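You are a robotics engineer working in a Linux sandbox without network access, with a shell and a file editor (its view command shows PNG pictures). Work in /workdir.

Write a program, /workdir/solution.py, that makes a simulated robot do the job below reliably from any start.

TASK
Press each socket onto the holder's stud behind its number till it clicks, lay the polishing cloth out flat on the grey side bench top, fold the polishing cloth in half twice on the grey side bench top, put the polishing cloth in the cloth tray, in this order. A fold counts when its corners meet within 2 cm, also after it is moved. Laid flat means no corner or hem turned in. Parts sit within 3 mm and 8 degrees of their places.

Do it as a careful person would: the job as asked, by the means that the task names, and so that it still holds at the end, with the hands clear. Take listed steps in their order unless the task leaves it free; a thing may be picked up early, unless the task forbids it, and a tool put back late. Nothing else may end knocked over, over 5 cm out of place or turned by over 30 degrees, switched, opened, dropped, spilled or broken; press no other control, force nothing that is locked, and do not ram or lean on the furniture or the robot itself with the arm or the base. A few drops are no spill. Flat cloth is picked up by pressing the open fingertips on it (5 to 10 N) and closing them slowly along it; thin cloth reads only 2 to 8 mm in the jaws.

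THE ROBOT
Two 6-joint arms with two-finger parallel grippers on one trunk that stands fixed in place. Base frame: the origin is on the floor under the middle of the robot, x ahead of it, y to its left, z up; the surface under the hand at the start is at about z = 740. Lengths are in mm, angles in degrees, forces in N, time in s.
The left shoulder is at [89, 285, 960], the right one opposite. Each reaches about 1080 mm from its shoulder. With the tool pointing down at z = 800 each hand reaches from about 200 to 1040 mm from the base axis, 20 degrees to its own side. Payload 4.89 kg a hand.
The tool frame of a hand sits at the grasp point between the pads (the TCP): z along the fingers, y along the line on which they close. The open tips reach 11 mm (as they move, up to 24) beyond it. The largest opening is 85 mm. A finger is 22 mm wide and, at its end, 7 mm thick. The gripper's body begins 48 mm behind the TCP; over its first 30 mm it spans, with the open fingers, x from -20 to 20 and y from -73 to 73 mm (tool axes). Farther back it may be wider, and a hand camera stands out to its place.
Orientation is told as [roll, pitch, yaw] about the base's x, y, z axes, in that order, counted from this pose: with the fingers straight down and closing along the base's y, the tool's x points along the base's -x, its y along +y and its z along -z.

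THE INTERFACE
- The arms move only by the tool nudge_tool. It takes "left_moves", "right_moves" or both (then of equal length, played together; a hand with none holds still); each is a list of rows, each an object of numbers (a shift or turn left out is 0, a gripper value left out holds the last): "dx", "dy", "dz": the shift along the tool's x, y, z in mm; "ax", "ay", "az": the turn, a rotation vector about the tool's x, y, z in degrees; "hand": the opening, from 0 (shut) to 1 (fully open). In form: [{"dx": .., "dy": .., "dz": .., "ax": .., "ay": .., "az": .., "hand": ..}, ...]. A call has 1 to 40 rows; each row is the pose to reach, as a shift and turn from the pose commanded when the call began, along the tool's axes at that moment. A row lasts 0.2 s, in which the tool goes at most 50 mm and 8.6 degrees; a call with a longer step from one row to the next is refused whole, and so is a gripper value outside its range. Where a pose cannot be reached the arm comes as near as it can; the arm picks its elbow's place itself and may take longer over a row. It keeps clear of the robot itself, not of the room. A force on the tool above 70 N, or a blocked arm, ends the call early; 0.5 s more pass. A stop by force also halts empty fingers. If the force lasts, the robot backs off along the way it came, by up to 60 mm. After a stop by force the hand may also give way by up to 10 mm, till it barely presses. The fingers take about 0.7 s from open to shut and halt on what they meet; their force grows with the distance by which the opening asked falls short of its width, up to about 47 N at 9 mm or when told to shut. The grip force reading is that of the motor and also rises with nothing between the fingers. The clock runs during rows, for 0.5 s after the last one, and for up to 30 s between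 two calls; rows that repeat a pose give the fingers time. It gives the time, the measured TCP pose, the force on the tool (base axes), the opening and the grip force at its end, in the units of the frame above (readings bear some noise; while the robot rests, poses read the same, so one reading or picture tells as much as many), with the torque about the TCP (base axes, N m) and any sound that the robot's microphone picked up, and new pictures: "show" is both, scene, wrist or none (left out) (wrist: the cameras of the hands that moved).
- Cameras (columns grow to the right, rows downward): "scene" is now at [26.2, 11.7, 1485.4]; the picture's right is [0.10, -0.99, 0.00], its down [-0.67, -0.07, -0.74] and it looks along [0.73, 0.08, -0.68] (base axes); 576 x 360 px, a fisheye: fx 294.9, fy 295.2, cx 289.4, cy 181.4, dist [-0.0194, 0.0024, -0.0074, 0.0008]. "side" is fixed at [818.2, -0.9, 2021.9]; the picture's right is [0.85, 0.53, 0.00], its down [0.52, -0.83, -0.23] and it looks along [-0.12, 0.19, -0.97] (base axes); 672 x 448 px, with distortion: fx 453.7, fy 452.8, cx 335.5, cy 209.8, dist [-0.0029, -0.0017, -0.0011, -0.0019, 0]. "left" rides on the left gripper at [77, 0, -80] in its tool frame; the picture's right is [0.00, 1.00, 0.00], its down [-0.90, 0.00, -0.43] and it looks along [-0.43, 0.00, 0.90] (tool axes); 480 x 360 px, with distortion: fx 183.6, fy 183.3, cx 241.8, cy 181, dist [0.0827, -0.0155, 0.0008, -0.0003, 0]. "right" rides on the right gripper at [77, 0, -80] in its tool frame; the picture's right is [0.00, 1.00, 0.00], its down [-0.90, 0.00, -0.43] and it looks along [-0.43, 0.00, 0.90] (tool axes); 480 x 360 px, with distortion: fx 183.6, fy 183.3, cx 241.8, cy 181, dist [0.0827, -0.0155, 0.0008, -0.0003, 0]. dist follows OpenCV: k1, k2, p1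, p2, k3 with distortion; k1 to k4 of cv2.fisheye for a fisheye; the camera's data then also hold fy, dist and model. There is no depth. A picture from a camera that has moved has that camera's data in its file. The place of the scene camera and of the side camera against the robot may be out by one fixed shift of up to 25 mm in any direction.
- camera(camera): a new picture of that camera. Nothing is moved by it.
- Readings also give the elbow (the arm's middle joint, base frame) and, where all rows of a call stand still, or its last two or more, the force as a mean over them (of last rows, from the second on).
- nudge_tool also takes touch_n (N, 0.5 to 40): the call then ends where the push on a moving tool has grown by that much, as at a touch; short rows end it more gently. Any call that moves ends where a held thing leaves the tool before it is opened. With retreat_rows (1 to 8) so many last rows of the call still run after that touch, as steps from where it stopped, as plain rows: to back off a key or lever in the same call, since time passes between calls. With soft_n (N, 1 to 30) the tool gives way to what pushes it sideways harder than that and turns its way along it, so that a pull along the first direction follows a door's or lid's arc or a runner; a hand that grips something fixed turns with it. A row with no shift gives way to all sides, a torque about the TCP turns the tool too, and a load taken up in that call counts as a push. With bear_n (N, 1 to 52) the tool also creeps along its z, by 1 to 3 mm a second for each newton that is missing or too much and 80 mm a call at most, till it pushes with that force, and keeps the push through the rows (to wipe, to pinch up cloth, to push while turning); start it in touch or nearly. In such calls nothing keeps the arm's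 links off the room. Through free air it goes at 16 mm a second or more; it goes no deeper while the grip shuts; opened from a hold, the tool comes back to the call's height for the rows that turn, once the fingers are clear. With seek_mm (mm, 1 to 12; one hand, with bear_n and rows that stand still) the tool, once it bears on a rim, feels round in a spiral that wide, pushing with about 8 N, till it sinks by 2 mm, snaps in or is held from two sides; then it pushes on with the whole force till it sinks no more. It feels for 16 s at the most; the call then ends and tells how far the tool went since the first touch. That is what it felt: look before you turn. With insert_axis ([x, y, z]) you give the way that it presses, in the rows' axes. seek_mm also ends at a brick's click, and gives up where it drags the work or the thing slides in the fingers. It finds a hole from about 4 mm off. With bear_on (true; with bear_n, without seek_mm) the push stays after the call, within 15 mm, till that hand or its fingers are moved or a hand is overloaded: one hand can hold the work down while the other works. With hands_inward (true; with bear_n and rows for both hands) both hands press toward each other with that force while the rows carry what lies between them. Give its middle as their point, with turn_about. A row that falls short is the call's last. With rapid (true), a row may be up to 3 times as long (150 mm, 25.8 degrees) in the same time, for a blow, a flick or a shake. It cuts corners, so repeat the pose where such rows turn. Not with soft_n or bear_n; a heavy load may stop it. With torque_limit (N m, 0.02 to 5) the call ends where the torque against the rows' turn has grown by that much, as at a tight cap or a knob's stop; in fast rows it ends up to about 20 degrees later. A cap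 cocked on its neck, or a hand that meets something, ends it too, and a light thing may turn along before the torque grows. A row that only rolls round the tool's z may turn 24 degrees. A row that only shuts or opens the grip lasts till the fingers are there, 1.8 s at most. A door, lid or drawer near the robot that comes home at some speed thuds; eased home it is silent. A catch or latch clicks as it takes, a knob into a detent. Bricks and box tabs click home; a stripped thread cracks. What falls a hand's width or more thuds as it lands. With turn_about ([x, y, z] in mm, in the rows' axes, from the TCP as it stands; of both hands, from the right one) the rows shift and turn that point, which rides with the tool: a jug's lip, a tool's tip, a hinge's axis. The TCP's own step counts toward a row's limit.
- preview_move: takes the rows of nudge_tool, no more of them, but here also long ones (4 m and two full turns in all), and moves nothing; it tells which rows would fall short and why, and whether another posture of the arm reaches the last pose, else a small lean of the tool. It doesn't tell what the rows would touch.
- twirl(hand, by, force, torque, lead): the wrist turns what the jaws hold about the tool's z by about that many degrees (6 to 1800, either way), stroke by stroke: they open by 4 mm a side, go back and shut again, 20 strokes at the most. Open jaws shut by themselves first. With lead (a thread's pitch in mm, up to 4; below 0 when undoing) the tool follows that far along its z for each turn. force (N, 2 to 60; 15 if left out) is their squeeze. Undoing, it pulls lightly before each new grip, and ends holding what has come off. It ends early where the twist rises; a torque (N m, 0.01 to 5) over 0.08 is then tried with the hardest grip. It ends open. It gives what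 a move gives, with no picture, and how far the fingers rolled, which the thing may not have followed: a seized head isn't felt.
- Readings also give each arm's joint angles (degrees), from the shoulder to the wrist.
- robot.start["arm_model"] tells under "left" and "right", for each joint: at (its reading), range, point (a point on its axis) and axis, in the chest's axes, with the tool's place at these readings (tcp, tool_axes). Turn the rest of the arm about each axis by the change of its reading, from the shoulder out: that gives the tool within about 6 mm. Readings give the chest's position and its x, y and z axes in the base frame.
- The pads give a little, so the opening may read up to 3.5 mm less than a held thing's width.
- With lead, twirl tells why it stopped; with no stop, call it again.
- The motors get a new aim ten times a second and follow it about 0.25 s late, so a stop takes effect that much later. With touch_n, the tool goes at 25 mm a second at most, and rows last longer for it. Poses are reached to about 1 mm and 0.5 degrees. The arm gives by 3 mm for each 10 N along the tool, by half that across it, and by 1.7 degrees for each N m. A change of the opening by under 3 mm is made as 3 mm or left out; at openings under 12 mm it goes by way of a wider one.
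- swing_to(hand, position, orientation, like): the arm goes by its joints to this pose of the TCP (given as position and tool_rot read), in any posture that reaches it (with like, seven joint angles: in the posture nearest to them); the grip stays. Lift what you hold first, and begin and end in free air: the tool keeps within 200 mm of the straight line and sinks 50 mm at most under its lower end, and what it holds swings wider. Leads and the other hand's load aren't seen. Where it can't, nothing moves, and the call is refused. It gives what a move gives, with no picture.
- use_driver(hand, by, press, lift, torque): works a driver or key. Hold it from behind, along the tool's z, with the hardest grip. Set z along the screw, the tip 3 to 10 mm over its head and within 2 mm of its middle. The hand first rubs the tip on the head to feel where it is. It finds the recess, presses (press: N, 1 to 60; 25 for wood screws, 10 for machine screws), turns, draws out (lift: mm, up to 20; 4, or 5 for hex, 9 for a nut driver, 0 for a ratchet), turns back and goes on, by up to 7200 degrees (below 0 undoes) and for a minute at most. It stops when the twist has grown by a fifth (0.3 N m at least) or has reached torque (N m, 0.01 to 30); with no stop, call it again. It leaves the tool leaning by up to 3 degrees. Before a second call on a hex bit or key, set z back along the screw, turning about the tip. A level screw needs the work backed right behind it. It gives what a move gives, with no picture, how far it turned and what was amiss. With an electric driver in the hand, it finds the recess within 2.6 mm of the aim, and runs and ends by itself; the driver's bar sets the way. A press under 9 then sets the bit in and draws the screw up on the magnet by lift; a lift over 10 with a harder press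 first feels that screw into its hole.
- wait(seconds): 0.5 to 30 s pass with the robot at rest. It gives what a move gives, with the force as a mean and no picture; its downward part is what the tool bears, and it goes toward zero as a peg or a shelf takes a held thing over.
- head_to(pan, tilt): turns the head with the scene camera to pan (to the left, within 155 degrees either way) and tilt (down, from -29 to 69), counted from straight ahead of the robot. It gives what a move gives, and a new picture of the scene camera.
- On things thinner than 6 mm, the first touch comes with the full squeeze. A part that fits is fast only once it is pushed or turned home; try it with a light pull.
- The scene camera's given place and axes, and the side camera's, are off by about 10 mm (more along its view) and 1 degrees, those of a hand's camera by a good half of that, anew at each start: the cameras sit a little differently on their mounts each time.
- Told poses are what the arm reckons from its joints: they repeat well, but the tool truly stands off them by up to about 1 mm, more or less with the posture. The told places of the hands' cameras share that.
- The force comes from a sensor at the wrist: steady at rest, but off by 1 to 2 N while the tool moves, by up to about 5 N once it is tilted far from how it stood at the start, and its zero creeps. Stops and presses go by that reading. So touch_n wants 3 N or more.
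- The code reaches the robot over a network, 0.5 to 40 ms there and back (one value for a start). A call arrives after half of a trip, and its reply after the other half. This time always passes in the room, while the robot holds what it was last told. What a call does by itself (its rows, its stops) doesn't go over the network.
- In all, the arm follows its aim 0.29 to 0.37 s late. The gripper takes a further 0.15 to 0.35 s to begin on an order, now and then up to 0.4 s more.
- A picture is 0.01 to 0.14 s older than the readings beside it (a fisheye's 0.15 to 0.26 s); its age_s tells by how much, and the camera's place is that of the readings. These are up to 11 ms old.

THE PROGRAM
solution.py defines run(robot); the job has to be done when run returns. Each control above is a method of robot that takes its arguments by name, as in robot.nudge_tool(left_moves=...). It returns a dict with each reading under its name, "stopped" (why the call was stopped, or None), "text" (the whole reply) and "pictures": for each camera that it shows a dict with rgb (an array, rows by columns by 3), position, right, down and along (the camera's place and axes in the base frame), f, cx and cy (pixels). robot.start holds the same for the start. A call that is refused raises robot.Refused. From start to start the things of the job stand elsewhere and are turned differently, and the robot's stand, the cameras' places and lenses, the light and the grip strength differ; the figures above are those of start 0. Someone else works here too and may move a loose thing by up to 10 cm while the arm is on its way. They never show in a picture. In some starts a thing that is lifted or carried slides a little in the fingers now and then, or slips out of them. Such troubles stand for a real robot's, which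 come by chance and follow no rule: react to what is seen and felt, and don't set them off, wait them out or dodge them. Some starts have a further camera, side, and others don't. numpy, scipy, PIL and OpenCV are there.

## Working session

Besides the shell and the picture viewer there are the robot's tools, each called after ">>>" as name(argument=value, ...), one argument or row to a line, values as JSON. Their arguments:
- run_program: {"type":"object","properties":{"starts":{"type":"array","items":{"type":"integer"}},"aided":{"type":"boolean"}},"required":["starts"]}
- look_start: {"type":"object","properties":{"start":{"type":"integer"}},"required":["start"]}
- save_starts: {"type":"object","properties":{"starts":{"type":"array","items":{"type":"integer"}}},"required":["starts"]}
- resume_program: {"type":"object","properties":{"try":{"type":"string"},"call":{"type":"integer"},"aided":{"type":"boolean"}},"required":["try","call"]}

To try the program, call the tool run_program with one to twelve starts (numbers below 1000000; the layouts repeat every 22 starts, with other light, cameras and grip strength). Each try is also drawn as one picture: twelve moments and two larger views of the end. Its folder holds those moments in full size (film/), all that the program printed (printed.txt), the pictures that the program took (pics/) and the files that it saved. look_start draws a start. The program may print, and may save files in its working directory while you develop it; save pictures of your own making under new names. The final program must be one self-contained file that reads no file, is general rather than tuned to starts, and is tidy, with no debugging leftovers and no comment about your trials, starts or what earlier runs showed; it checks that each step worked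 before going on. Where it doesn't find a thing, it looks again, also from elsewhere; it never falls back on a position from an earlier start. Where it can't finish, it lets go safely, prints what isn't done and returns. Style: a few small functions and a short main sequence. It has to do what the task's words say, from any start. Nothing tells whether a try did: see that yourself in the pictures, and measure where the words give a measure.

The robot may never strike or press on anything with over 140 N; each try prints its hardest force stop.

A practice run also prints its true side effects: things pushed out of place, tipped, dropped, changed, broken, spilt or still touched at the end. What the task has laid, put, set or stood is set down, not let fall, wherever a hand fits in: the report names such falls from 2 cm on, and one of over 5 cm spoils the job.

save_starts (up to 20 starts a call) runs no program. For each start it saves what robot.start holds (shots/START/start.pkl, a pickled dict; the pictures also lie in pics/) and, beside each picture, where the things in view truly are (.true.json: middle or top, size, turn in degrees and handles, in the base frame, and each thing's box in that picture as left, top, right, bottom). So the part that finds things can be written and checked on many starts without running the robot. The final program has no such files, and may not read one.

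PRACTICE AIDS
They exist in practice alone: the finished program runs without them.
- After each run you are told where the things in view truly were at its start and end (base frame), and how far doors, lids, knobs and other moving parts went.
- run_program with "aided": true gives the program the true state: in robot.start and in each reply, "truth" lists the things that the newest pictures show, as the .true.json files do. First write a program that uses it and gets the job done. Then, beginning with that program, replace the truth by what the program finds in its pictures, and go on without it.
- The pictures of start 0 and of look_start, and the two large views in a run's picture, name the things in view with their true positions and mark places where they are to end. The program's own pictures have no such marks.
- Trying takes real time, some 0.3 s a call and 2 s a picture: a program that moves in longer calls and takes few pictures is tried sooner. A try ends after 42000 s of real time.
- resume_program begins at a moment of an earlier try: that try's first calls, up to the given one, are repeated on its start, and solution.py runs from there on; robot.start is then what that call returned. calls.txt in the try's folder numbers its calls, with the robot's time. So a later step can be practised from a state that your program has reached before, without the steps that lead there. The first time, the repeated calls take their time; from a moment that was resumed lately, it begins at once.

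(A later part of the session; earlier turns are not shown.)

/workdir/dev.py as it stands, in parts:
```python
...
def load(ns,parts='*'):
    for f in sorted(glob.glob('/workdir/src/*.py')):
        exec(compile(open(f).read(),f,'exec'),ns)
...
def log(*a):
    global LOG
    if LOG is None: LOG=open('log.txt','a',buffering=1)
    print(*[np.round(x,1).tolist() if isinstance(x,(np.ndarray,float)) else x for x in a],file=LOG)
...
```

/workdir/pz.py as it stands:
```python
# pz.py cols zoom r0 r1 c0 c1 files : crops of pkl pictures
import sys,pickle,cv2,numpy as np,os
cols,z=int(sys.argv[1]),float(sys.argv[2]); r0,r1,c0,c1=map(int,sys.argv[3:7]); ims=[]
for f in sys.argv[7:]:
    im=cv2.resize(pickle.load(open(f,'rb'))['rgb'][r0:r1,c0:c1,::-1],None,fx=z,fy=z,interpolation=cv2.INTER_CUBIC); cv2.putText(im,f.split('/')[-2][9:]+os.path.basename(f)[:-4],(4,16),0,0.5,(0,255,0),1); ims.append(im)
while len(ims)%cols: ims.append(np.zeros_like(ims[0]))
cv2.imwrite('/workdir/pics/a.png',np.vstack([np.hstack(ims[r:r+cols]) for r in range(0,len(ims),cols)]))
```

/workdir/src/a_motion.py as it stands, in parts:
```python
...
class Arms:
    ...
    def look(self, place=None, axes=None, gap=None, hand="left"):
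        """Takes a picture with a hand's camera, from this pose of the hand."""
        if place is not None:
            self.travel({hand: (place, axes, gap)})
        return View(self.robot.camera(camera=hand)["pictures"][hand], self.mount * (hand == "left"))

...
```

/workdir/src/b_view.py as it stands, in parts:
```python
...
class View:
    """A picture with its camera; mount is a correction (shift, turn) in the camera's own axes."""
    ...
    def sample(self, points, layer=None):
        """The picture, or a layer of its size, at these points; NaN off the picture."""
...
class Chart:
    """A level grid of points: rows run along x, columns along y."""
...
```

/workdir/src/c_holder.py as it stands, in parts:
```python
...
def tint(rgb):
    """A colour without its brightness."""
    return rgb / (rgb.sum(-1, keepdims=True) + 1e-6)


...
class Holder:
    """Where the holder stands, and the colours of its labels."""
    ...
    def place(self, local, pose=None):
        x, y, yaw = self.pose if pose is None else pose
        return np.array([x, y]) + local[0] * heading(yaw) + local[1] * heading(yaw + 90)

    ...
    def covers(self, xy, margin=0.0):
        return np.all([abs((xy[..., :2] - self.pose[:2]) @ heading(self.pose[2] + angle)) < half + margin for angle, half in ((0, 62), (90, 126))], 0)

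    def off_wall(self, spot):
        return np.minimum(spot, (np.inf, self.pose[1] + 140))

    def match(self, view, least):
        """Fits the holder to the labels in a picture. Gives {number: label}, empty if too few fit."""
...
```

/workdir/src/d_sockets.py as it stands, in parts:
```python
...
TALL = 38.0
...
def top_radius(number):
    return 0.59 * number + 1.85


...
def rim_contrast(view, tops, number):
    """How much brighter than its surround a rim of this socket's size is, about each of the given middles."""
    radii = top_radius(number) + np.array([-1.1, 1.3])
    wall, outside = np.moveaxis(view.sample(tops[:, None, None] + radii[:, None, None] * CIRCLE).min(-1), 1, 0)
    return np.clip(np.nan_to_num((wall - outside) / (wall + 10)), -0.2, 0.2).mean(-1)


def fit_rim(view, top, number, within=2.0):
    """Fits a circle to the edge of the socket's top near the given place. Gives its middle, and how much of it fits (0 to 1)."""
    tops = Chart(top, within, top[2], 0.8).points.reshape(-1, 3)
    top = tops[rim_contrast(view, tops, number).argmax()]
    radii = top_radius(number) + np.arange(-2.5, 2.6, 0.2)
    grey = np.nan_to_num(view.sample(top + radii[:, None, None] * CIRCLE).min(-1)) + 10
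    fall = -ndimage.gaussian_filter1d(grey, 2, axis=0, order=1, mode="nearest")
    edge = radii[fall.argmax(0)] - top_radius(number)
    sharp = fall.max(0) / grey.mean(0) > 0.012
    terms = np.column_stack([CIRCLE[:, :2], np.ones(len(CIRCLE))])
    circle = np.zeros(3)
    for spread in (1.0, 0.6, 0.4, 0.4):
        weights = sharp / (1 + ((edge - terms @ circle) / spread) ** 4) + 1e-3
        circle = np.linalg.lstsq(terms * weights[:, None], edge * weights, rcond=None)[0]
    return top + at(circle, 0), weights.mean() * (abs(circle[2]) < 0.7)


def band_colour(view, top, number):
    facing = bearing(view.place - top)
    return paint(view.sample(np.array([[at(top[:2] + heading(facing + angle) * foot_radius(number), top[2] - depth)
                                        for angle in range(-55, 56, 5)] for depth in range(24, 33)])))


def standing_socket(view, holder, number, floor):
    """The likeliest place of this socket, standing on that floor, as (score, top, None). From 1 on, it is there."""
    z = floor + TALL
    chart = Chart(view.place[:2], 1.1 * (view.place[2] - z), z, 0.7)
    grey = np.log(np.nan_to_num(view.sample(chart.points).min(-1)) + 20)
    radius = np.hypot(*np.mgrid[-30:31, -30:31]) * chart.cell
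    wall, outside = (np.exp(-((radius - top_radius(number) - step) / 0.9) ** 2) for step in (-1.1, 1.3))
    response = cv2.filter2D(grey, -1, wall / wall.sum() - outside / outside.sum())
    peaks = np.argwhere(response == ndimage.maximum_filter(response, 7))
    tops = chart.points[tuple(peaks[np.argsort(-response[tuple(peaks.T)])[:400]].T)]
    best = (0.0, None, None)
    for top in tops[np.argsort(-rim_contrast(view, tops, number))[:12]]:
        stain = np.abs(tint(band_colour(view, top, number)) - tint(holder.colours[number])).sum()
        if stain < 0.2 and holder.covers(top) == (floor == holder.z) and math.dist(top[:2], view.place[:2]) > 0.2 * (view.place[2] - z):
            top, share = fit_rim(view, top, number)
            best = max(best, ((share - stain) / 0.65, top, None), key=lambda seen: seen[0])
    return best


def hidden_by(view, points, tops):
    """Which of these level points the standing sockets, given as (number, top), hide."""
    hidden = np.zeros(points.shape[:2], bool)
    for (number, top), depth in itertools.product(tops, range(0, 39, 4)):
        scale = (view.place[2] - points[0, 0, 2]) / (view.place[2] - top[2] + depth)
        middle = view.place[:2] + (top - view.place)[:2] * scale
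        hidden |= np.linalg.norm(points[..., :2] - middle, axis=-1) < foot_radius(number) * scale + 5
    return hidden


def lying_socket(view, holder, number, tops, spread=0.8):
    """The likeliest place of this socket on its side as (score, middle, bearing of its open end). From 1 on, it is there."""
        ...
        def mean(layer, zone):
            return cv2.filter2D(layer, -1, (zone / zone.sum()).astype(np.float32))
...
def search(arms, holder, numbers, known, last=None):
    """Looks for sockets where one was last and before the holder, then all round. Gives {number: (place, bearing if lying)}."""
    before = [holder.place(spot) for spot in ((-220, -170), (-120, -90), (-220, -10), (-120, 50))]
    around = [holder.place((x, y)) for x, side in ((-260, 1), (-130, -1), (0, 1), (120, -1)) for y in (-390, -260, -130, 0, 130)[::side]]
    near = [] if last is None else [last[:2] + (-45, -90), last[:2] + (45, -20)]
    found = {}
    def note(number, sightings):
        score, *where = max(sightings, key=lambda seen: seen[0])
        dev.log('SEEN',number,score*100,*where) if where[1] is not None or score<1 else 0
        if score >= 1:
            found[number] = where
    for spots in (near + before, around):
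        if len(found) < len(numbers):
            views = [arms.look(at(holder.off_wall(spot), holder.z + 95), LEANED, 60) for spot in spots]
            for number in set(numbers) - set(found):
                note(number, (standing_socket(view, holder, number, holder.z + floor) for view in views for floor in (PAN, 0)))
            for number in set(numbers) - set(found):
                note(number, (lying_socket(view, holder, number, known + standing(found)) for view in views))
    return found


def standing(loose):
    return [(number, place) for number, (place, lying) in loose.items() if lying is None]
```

```bash
cd /workdir && cat > pr.py <<'E'
import sys,glob,re
rows=[]
for d in sorted(glob.glob('runs/'+sys.argv[1]+'*')):
    L=open(d+'/log.txt').read().split('\n'); n=None
    for i,l in enumerate(L):
        if l.startswith('NEXT'): n=l.split()[1]
        if l.startswith('PROBE'):
            g=lambda s:(eval(re.search(r'L(\[[^]]*\])',s)[1]),eval(re.search(r'F(\[[^]]*\])',s)[1]),float(re.search(r't=([\d.]+)',s)[1]))
            a,b,c=map(g,L[i-3:i]); txt=re.sub(r'.*first touch: \[[^]]*\]','',L[i-1]); txt=re.sub(r'\|? ?stops so far.*','',txt)
            top=[m for m in L[i:i+8] if m.startswith('TOP')][:1]
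            rows.append((round(b[0][2]-a[0][2],1),f"{d[14:]:>3} n{n} touch {b[0][2]-a[0][2]:.1f} F{b[1][2]-a[1][2]:.1f} end {c[0][2]-a[0][2]:.1f} F{c[1][2]:.1f} xy {c[0][0]-a[0][0]:.1f},{c[0][1]-a[0][1]:.1f} {c[2]-b[2]:.0f}s {txt[:40]} {top}"))
rows.sort()
import numpy as np
print(len(rows))
for k,r in enumerate(rows):
    if len(sys.argv)>2 or 'sank' not in r[1] or k%5==0: print(r[1])
E
python pr.py 049
```

```text
101
 39 n13 touch -9.8 F-2.8 end -14.5 F1.3 xy -1.2,1.9 16s  | heard: snap | stopped in row 3 (left  []
 39 n22 touch -9.6 F-0.5 end -11.7 F1.4 xy -0.1,-0.7 7s   ['TOP40 True -0.1']
 27 n22 touch -9.4 F-1.8 end -12.4 F0.7 xy 0.0,-0.6 7s   ['TOP40 True 0.4']
 39 n21 touch -9.4 F-0.3 end -11.8 F0.9 xy -0.2,-0.6 7s   ['TOP40 True -0.3']
 39 n24 touch -9.2 F-1.2 end -12.6 F2.3 xy 0.6,-0.3 6s   ['TOP40 True -0.1']
 39 n17 touch -9.0 F0.8 end -12.7 F2.7 xy 0.0,-1.4 8s   ['TOP40 True -0.0']
 40 n11 touch -8.9 F0.4 end -12.9 F6.2 xy -3.2,-4.7 17s  []
 29 n21 touch -8.8 F-2.3 end -12.1 F-0.1 xy 0.7,-2.1 13s   ['TOP40 True 0.1']
 31 n24 touch -8.6 F-0.5 end -11.1 F-0.7 xy -1.8,-1.0 8s  | stopped in row 3 (left hand): it sank ['TOP40 True -0.1']
 26 n24 touch -8.4 F-0.1 end -11.8 F3.2 xy 2.1,2.6 17s   []
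 29 n19 touch -8.4 F2.1 end -11.8 F1.1 xy -0.4,-0.2 8s   ['TOP40 True 0.0']
 31 n22 touch -8.4 F1.0 end -9.3 F-1.5 xy -1.3,1.0 6s  | stopped in row 3 (left hand): it sank ['TOP40 True -0.1']
 29 n22 touch -8.3 F1.7 end -12.0 F2.1 xy 0.1,2.0 12s   ['TOP40 True 0.0']
 24 n12 touch -8.2 F0.8 end -11.1 F0.3 xy 0.1,0.8 14s  | stopped in row 3 (left hand): it sank ['TOP40 True -0.5']
 27 n15 touch -8.0 F0.9 end -10.7 F0.6 xy -1.4,-1.5 9s  | stopped in row 3 (left hand): it sank ['TOP40 True 0.3']
 29 n24 touch -8.0 F1.7 end -11.1 F1.2 xy 0.3,1.1 9s   ['TOP40 True 0.0']
 29 n12 touch -7.9 F0.9 end -10.7 F0.6 xy 0.0,0.6 8s   ['TOP40 True 0.1']
 29 n15 touch -7.9 F1.4 end -10.8 F0.5 xy -0.2,0.4 10s   ['TOP40 True 0.2']
 24 n15 touch -7.8 F1.0 end -11.8 F8.6 xy 2.6,0.4 17s  []
 26 n10 touch -7.8 F1.2 end -11.3 F1.2 xy 1.5,-0.9 8s   ['TOP40 True 0.2']
 26 n21 touch -7.8 F0.2 end -12.5 F1.6 xy 1.6,-0.7 10s   ['TOP40 True 0.3']
 24 n24 touch -7.7 F-0.1 end -11.1 F1.1 xy 1.0,0.6 9s  | stopped in row 3 (left hand): it sank ['TOP40 True -0.5']
 26 n12 touch -7.6 F0.5 end -15.3 F1.4 xy 0.0,-1.7 7s  | heard: snap  []
 39 n12 touch -7.6 F0.7 end -10.5 F1.6 xy 0.2,-0.6 8s   ['TOP40 True -0.6']
 39 n15 touch -7.6 F0.2 end -10.6 F1.6 xy 1.8,0.2 12s   ['TOP40 True -0.1']
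 29 n10 touch -7.4 F2.1 end -10.8 F0.4 xy -1.3,-1.8 12s   ['TOP40 True 0.3']
 40 n11 touch -7.4 F0.9 end -10.4 F2.0 xy 0.3,-0.3 12s  | stopped in row 3 (left hand): it sank ['TOP40 True 0.0']
 40 n21 touch -7.4 F1.1 end -11.3 F8.1 xy 3.9,1.1 17s  []
 26 n17 touch -7.3 F1.8 end -9.1 F0.5 xy -4.1,-1.3 8s   ['TOP40 True 0.3']
 27 n24 touch -7.2 F-1.2 end -10.9 F0.8 xy 0.7,0.4 6s   ['TOP40 True 0.1']
 27 n14 touch -7.1 F-0.1 end -10.7 F1.3 xy -2.0,-0.2 9s   ['TOP40 True 0.2']
 27 n21 touch -7.1 F1.0 end -11.7 F1.3 xy -1.7,-2.0 13s   ['TOP40 True 0.3']
 29 n19 touch -7.1 F0.6 end -11.0 F6.9 xy 1.2,-0.3 17s   []
 34 n10 touch -7.0 F0.7 end -10.1 F2.2 xy -3.8,-0.8 7s  | stopped in row 3 (left hand): it sank ['TOP40 True 0.0']
 31 n14 touch -6.9 F0.7 end -9.5 F-1.6 xy -5.4,-1.0 8s  | stopped in row 3 (left hand): it sank ['TOP40 True -0.2']
 27 n19 touch -6.8 F-0.3 end -11.0 F1.2 xy 0.4,-0.5 8s   ['TOP40 True 0.2']
 39 n19 touch -6.8 F1.0 end -9.9 F1.7 xy 1.0,-0.7 8s   ['TOP40 True -0.1']
 29 n19 touch -6.6 F0.6 end -11.1 F2.6 xy -3.8,-1.7 17s   []
 29 n17 touch -6.5 F1.2 end -10.2 F1.2 xy 0.6,-0.6 9s   ['TOP40 True 0.2']
 31 n19 touch -6.4 F0.7 end -10.8 F-1.2 xy 0.9,0.6 8s  | stopped in row 3 (left hand): it sank ['TOP40 True -0.1']
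 34 n19 touch -6.0 F0.9 end -9.0 F2.0 xy 0.4,-0.8 11s  | stopped in row 3 (left hand): it sank ['TOP40 True 0.1']
 35 n13 touch 0.0 F0.0 end -1.0 F3.0 xy -0.9,1.2 8s  | stopped in row 3 (left hand): it sank ['TOP40 False -0.1']
```

```bash
cd /workdir && cat > t13.py <<'E'
# confusion of sockets in the first search views
import sys,glob,pickle,re,numpy as np,math
import dev; dev.load(globals()); dev.log=lambda *a:0
NAMES=dict(zip('ten eleven twelve thirteen fourteen fifteen seventeen nineteen twenty-one twenty-two twenty-four'.split(),LABELS))
def setup(d):
    L=open(d+'/log.txt').read().split('\n'); i=[k for k,l in enumerate(L) if l.startswith('CAL')][0]
    mount=np.array(eval(re.search(r'\[.*\]',L[i]).group(0))); z=float(L[i].split()[-1]); n0=int([l for l in L[:i] if l.startswith('#')][-1].split()[0][1:])
    fs=sorted(glob.glob(d+'/p*_left.pkl')); h=Holder(z); cols=[]
    for f in [f for f in fs if int(f.split('/p')[-1][:3])<=n0][-7:]:
        cols.append(h.match(View(pickle.load(open(f,'rb')),mount),6))
    h.colours={n:np.median([p[n][2] for p in cols if n in p],0) for n in LABELS}
    return h,mount,[f for f in fs if int(f.split('/p')[-1][:3])>n0]
def truth(p): return {NAMES[t['name'].split()[0]]:np.array(t['centre']) for t in p['truth'] if 'millimetre' in t['name']}
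if __name__=='__main__':
  for d in sorted(glob.glob('runs/'+sys.argv[1]+'*')):
    h,mount,fs=setup(d); R={}
    for f in fs[:4]:
        p=pickle.load(open(f,'rb')); v=View(p,mount)
        for n,c in truth(p).items():
            top=at(c,h.z+PAN+TALL)
            if math.dist(top[:2],v.place[:2])<0.2*(v.place[2]-top[2]) or abs(top-v.place)[:2].max()>1.1*(v.place[2]-top[2]): continue
            for m in LABELS:
                st=np.abs(tint(band_colour(v,top,m))-tint(h.colours[m])).sum()
                if st<0.25 or m==n:
                    sh=fit_rim(v,top,m)[1]; R.setdefault((n,m),[]).append(((sh-st)/0.65,sh,st))
    print(d[9:],'own',' '.join(f'{n}:{max(R.get((n,n),[(0,)]))[0]:.2f}' for n in LABELS),'| wrong',' '.join(f'{n}as{m}:{max(r)[0]:.2f}/{max(r)[2]:.2f}' for (n,m),r in R.items() if n!=m and max(r)[0]>0.8))
  print({n:np.round(c).astype(int).tolist() for n,c in h.colours.items()})
E
python t13.py 049; ls runs/049_start32/p0[23]*.pkl | xargs -n1 basename | tr '\n' ' '
```

```text
start24 own 10:1.26 11:1.48 12:1.37 13:1.42 14:1.36 15:1.48 17:1.35 19:1.47 21:1.41 22:1.43 24:1.44 | wrong 12as11:1.19/0.20 15as14:1.12/0.23 14as15:1.26/0.14
start26 own 10:1.29 11:1.51 12:1.39 13:1.42 14:1.42 15:1.50 17:1.40 19:1.45 21:1.46 22:1.42 24:1.48 | wrong 12as11:1.19/0.21 15as14:1.15/0.22 14as15:1.25/0.17
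start27 own 10:1.27 11:1.49 12:1.43 13:1.47 14:1.46 15:1.50 17:1.32 19:1.41 21:1.31 22:1.45 24:1.46 | wrong 15as14:1.17/0.23 11as15:0.85/0.01 14as15:1.13/0.21
start29 own 10:1.16 11:1.50 12:1.41 13:1.44 14:1.41 15:1.48 17:1.32 19:1.38 21:1.35 22:1.46 24:1.45 | wrong 12as11:1.16/0.23 15as14:1.18/0.22 14as15:1.19/0.18
start31 own 10:1.32 11:1.51 12:1.38 13:1.43 14:1.28 15:1.50 17:1.29 19:1.41 21:1.47 22:1.44 24:1.42 | wrong 12as11:1.20/0.21 15as14:1.17/0.23 10as11:1.22/0.20 14as15:1.34/0.06
start32 own 10:1.24 11:1.53 12:1.26 13:1.42 14:1.29 15:1.48 17:1.19 19:1.42 21:1.43 22:1.47 24:1.39 | wrong 12as11:1.23/0.19 15as14:1.13/0.23 10as11:1.13/0.23 14as15:1.28/0.12
start34 own 10:1.36 11:1.46 12:1.46 13:1.43 14:1.40 15:1.46 17:1.35 19:1.47 21:1.39 22:1.49 24:1.43 | wrong 12as11:1.24/0.17 15as14:1.14/0.23 10as11:1.14/0.23 14as15:1.17/0.19
start35 own 10:1.31 11:1.52 12:1.38 13:1.47 14:1.43 15:1.49 17:1.34 19:1.41 21:1.34 22:1.35 24:1.43 | wrong 12as11:1.12/0.24 10as11:1.11/0.24 14as15:1.25/0.13
start39 own 10:1.27 11:1.49 12:1.40 13:1.42 14:1.35 15:1.48 17:1.27 19:1.45 21:1.49 22:1.45 24:1.44 | wrong 12as11:1.19/0.22 15as14:1.09/0.24 14as15:1.26/0.14
start40 own 10:1.19 11:1.47 12:1.38 13:1.46 14:1.37 15:1.48 17:1.30 19:1.42 21:1.37 22:1.49 24:1.36 | wrong 12as11:1.27/0.16 15as14:1.14/0.22 24as15:0.87/0.00 10as11:1.12/0.24 14as15:1.17/0.18
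{10: [174, 61, 53], 11: [139, 134, 132], 12: [183, 150, 57], 13: [75, 104, 143], 14: [99, 145, 84], 15: [201, 190, 181], 17: [189, 110, 49], 19: [135, 94, 146], 21: [179, 123, 134], 22: [90, 157, 151], 24: [160, 121, 87]}
p020_left.pkl p022_left.pkl p024_left.pkl p026_left.pkl p028_left.pkl p030_left.pkl p032_left.pkl p034_left.pkl p036_left.pkl p038_left.pkl 
```

```bash
cd /workdir && cat > t14.py <<'E'
from t13 import *
import inspect
src=open('src/d_sockets.py').read(); a=src.index('def fit_rim'); b=src.index('def band_colour')
exec(src[a:b].replace('def fit_rim','def fit_rim2').replace('weights.mean() * (abs(circle[2]) < 0.7)','weights.mean(),circle[2]'),globals())
E={}
for d in sorted(glob.glob('runs/049*')):
    h,mount,fs=setup(d); out=[]; rk=[]
    for f in fs[:4]:
        p=pickle.load(open(f,'rb')); view=v=View(p,mount)
        for n,c in truth(p).items():
            top=at(c,h.z+PAN+TALL)
            if math.dist(top[:2],v.place[:2])<0.2*(v.place[2]-top[2]) or abs(top-v.place)[:2].max()>1.1*(v.place[2]-top[2]): continue
            t,sh,e=fit_rim2(v,top,n)
            if sh>0.8: E.setdefault(n,[]).append(e); out.append(e)
            if n==10:
                number=n; z=top[2]
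                chart = Chart(view.place[:2], 1.1 * (view.place[2] - z), z, 0.7)
                grey = np.log(np.nan_to_num(view.sample(chart.points).min(-1)) + 20)
                radius = np.hypot(*np.mgrid[-30:31, -30:31]) * chart.cell
                wall, outside = (np.exp(-((radius - top_radius(number) - step) / 0.9) ** 2) for step in (-1.1, 1.3))
                response = cv2.filter2D(grey, -1, wall / wall.sum() - outside / outside.sum())
                peaks = np.argwhere(response == ndimage.maximum_filter(response, 7))
                tops = chart.points[tuple(peaks[np.argsort(-response[tuple(peaks.T)])].T)]
                r1=np.linalg.norm(tops[:,:2]-t[:2],axis=1).argmin(); tt=tops[:400]; tt=tt[np.argsort(-rim_contrast(view,tt,n))]; r2=np.linalg.norm(tt[:,:2]-t[:2],axis=1).argmin()
                rk.append((int(r1),int(r2),round(float(np.linalg.norm(tt[r2,:2]-t[:2])),1),round(float(sh),2),round(float(np.abs(tint(band_colour(v,top,n))-tint(h.colours[n])).sum()),2)))
    print(d[9:],'radius err %.2f sd %.2f max %.2f'%(np.mean(out),np.std(out),np.abs(out).max()),rk)
print({n:(round(float(np.mean(e)),2),round(float(np.std(e)),2)) for n,e in sorted(E.items())})
E
python t14.py; python pz.py 2 2 20 260 60 420 runs/049_start32/p02[0246]_left.pkl
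```

```text
start24 radius err -0.03 sd 0.05 max 0.10 [(82, 0, 0.3, 0.95, 0.13), (14, 0, 0.5, 0.99, 0.2), (10, 0, 0.2, 0.98, 0.16)]
start26 radius err -0.02 sd 0.04 max 0.09 [(86, 0, 0.2, 0.97, 0.13), (43, 0, 0.3, 0.98, 0.2), (46, 0, 0.2, 0.95, 0.16)]
start27 radius err -0.05 sd 0.05 max 0.13 [(79, 0, 0.4, 0.92, 0.14), (20, 0, 0.2, 0.97, 0.18), (22, 1, 0.3, 0.98, 0.16)]
start29 radius err 0.04 sd 0.05 max 0.12 [(74, 0, 0.5, 0.87, 0.13), (47, 0, 0.3, 0.99, 0.24), (39, 1, 0.2, 0.95, 0.2)]
start31 radius err 0.03 sd 0.05 max 0.13 [(107, 0, 0.3, 0.99, 0.13), (22, 0, 0.3, 0.99, 0.33), (22, 0, 0.2, 0.99, 0.16)]
start32 radius err 0.09 sd 0.04 max 0.18 [(78, 0, 0.0, 0.97, 0.16), (42, 0, 0.3, 0.97, 0.29), (40, 1, 0.3, 0.95, 0.23)]
start34 radius err -0.04 sd 0.05 max 0.11 [(84, 0, 0.3, 0.97, 0.12), (24, 0, 0.3, 0.96, 0.26), (39, 0, 0.3, 0.98, 0.09)]
start35 radius err 0.19 sd 0.07 max 0.38 [(94, 0, 0.3, 0.99, 0.14), (57, 0, 0.3, 0.98, 0.28), (50, 0, 0.2, 0.98, 0.19)]
start39 radius err 0.02 sd 0.05 max 0.12 [(100, 0, 0.2, 0.98, 0.15), (20, 0, 0.3, 0.97, 0.22), (44, 1, 0.3, 0.97, 0.19)]
start40 radius err -0.04 sd 0.05 max 0.10 [(94, 0, 0.2, 0.86, 0.16), (15, 0, 0.3, 0.97, 0.28), (37, 1, 0.3, 0.94, 0.17)]
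{10: (-0.01, 0.08), 11: (-0.01, 0.09), 12: (-0.03, 0.08), 13: (0.01, 0.09), 14: (0.03, 0.09), 15: (0.01, 0.08), 17: (0.03, 0.09), 19: (0.06, 0.05), 21: (0.07, 0.07), 22: (0.08, 0.05), 24: (0.06, 0.1)}
```

View /workdir/pics/a.png

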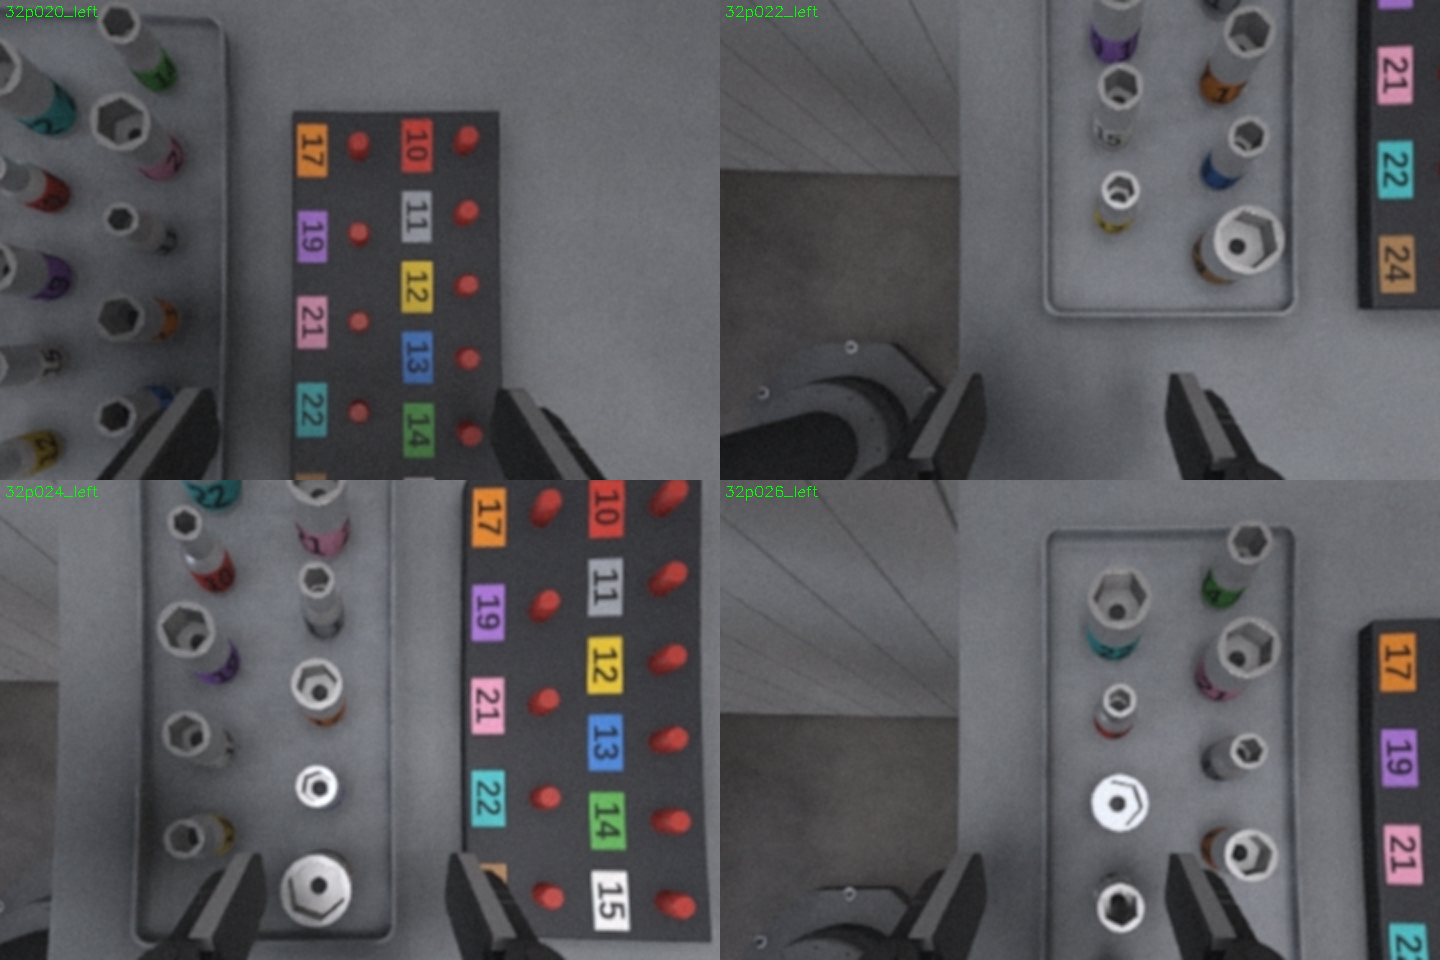

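```bash
cd /workdir && python - <<'E'
p='src/d_sockets.py'; s=open(p).read()
s=s.replace('''Gives its middle, and how much of it fits (0 to 1)."""''','''Gives its middle, and how well edge and size fit (up to 1)."""''')
s=s.replace("weights.mean() * (abs(circle[2]) < 0.7)","weights.mean() - 1.2 * circle[2] ** 2")
a=s.index('def standing_socket('); b=s.index('def hidden_by')
s=s[:a]+'''def rim_candidates(view, number, z):
    """The places at that height that look most like this socket's rim."""
    chart = Chart(view.place[:2], 1.1 * (view.place[2] - z), z, 0.7)
    grey = np.log(np.nan_to_num(view.sample(chart.points).min(-1)) + 20)
    radius = np.hypot(*np.mgrid[-30:31, -30:31]) * chart.cell
    wall, outside = (np.exp(-((radius - top_radius(number) - step) / 0.9) ** 2) for step in (-1.1, 1.3))
    response = cv2.filter2D(grey, -1, wall / wall.sum() - outside / outside.sum())
    peaks = np.argwhere(response == ndimage.maximum_filter(response, 7))
    tops = chart.points[tuple(peaks[np.argsort(-response[tuple(peaks.T)])[:400]].T)]
    return tops[np.argsort(-rim_contrast(view, tops, number))[:8]]


def standing_sockets(views, holder, numbers, known, least):
    """Tells standing sockets by their rims' size and their bands' colour, away from the known (number, top). Gives {number: (top, None)}."""
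    sightings = []
    for view, number, floor in itertools.product(views, numbers, (BENCH, PAN, 0)):
        for top in rim_candidates(view, number, holder.z + floor + TALL):
            if holder.covers(top) == (floor == 0) and math.dist(top[:2], view.place[:2]) > 0.2 * (view.place[2] - top[2]):
                top, fit = fit_rim(view, top, number)
                stain = np.abs(tint(band_colour(view, top, number)) - tint(holder.colours[number])).sum()
                sightings.append((fit - 2 * stain ** 2 - 0.3 * stain, number, top))
    found = {}
    for score, number, top in sorted(sightings, key=lambda seen: -seen[0]):
        if score > least and number not in found and all(math.dist(top[:2], other[:2]) > 15 for _, other in known + standing(found)):
            found[number] = (top, None)
            dev.SCORES[number]=score
    return found


'''+s[b:]
a=s.index('    found = {}\n    def note'); b=s.index('def standing(loose)')
s=s[:a]+'''    found, views = {}, []
    for spots in (near + before, around):
        if len(found) < len(numbers):
            views = [arms.look(at(holder.off_wall(spot), holder.z + 95), LEANED, 60) for spot in spots]
            found.update(standing_sockets(views, holder, set(numbers) - set(found), known + standing(found), 0.58))
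            dev.log('STAND',{n:round(float(dev.SCORES[n]),2) for n in numbers if n in dev.SCORES and n in found})
            for number in set(numbers) - set(found):
                score, *where = max((lying_socket(view, holder, number, known + standing(found)) for view in views), key=lambda seen: seen[0])
                dev.log('SEEN',number,score*100,*where)
                if score >= 1:
                    found[number] = where
    return found


'''+s[b:]
s=s.replace("    found, views = {}, []\n","    found = {}\n")
open(p,'w').write(s)
open('dev.py','a').write('SCORES={}\n')
E
cat > t15.py <<'E'
from t13 import *
import time
for d in sorted(glob.glob('runs/'+sys.argv[1]+'*')):
    h,mount,fs=setup(d); P=[pickle.load(open(f,'rb')) for f in fs[:4]]; T={}
    for p in P: T.update(truth(p))
    V=[View(p,mount) for p in P]; t=time.time()
    F=standing_sockets(V,h,list(LABELS),[],0.3); t=time.time()-t
    out=' '.join(f"{n}:{dev.SCORES[n]:.2f}"+('' if math.dist(F[n][0][:2],T[n][:2])<1.5 else f'(off {math.dist(F[n][0][:2],T[n][:2]):.0f} z{F[n][0][2]-h.z-TALL:.0f})') if n in F else f'{n}:--' for n in LABELS)
    G={}
    for n in LABELS:
        f=standing_sockets(V,h,[n],[(n,at(T[n],0))],0.45)
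        if f: G[n]=(round(float(dev.SCORES[n]),2),min(T,key=lambda m:math.dist(T[m][:2],f[n][0][:2])))
    print(d[9:],f'{t:.0f}s',out,'| if gone:',G)
E
python t15.py 049
```

```text
start24 9s 10:0.87(off 2 z-12) 11:0.97 12:0.93 13:0.95 14:0.90 15:0.97 17:0.91 19:0.96 21:0.92 22:0.96 24:0.98 | if gone: {11: (0.51, 12), 14: (0.46, 15), 15: (0.61, 14), 21: (0.46, 24), 22: (0.47, 21)}
start26 8s 10:0.88(off 3 z-12) 11:0.97 12:0.93 13:0.95 14:0.93 15:0.97 17:0.91 19:0.93 21:0.96 22:0.94 24:0.98 | if gone: {11: (0.52, 12), 12: (0.46, 11), 14: (0.48, 15), 15: (0.64, 14), 22: (0.51, 21)}
start27 7s 10:0.86 11:0.97 12:0.95(off 2 z-12) 13:0.96 14:0.94 15:0.97 17:0.90 19:0.95 21:0.86 22:0.94 24:0.95 | if gone: {14: (0.52, 15), 15: (0.65, 14), 21: (0.53, 24), 22: (0.47, 21)}
start29 8s 10:0.80 11:0.98 12:0.95 13:0.92 14:0.92 15:0.98 17:0.88 19:0.91 21:0.88 22:0.93 24:0.95 | if gone: {11: (0.49, 10), 15: (0.69, 14), 21: (0.5, 24), 22: (0.49, 21)}
start31 8s 10:0.89(off 2 z-8) 11:0.98 12:0.96 13:0.97 14:0.89(off 2 z-8) 15:0.98 17:0.90 19:0.95 21:0.92 22:0.95 24:0.90 | if gone: {11: (0.57, 10), 12: (0.46, 11), 15: (0.67, 14), 21: (0.48, 24), 22: (0.53, 21)}
start32 7s 10:0.81 11:0.98 12:0.90 13:0.92 14:0.87 15:0.97 17:0.82 19:0.94 21:0.89 22:0.93 24:0.90 | if gone: {11: (0.64, 10), 12: (0.51, 11), 15: (0.76, 14), 19: (0.46, 22), 22: (0.57, 21)}
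start34 6s 10:0.94(off 2 z-12) 11:0.97 12:0.95 13:0.96 14:0.93 15:0.95 17:0.92 19:0.95 21:0.94 22:0.96 24:0.98 | if gone: {11: (0.48, 12), 12: (0.47, 11), 15: (0.62, 14), 21: (0.49, 24), 22: (0.6, 21)}
start35 6s 10:0.83 11:0.97 12:0.95 13:0.94 14:0.88 15:0.96 17:0.83 19:0.87 21:0.80 22:0.91 24:0.86 | if gone: {11: (0.71, 10), 12: (0.55, 11), 14: (0.49, 13), 15: (0.83, 14), 22: (0.48, 21)}
start39 6s 10:0.88 11:0.98 12:0.94(off 2 z-12) 13:0.95 14:0.91 15:0.97 17:0.89 19:0.94 21:0.93 22:0.96 24:0.94 | if gone: {11: (0.48, 12), 12: (0.5, 11), 15: (0.71, 14), 22: (0.56, 21)}
start40 6s 10:0.89(off 2 z-12) 11:0.96(off 2 z-12) 12:0.94 13:0.96 14:0.88 15:0.97 17:0.89 19:0.94 21:0.90 22:0.98 24:0.95 | if gone: {11: (0.48, 12), 14: (0.46, 15), 15: (0.59, 14), 21: (0.47, 24), 22: (0.51, 21)}
```

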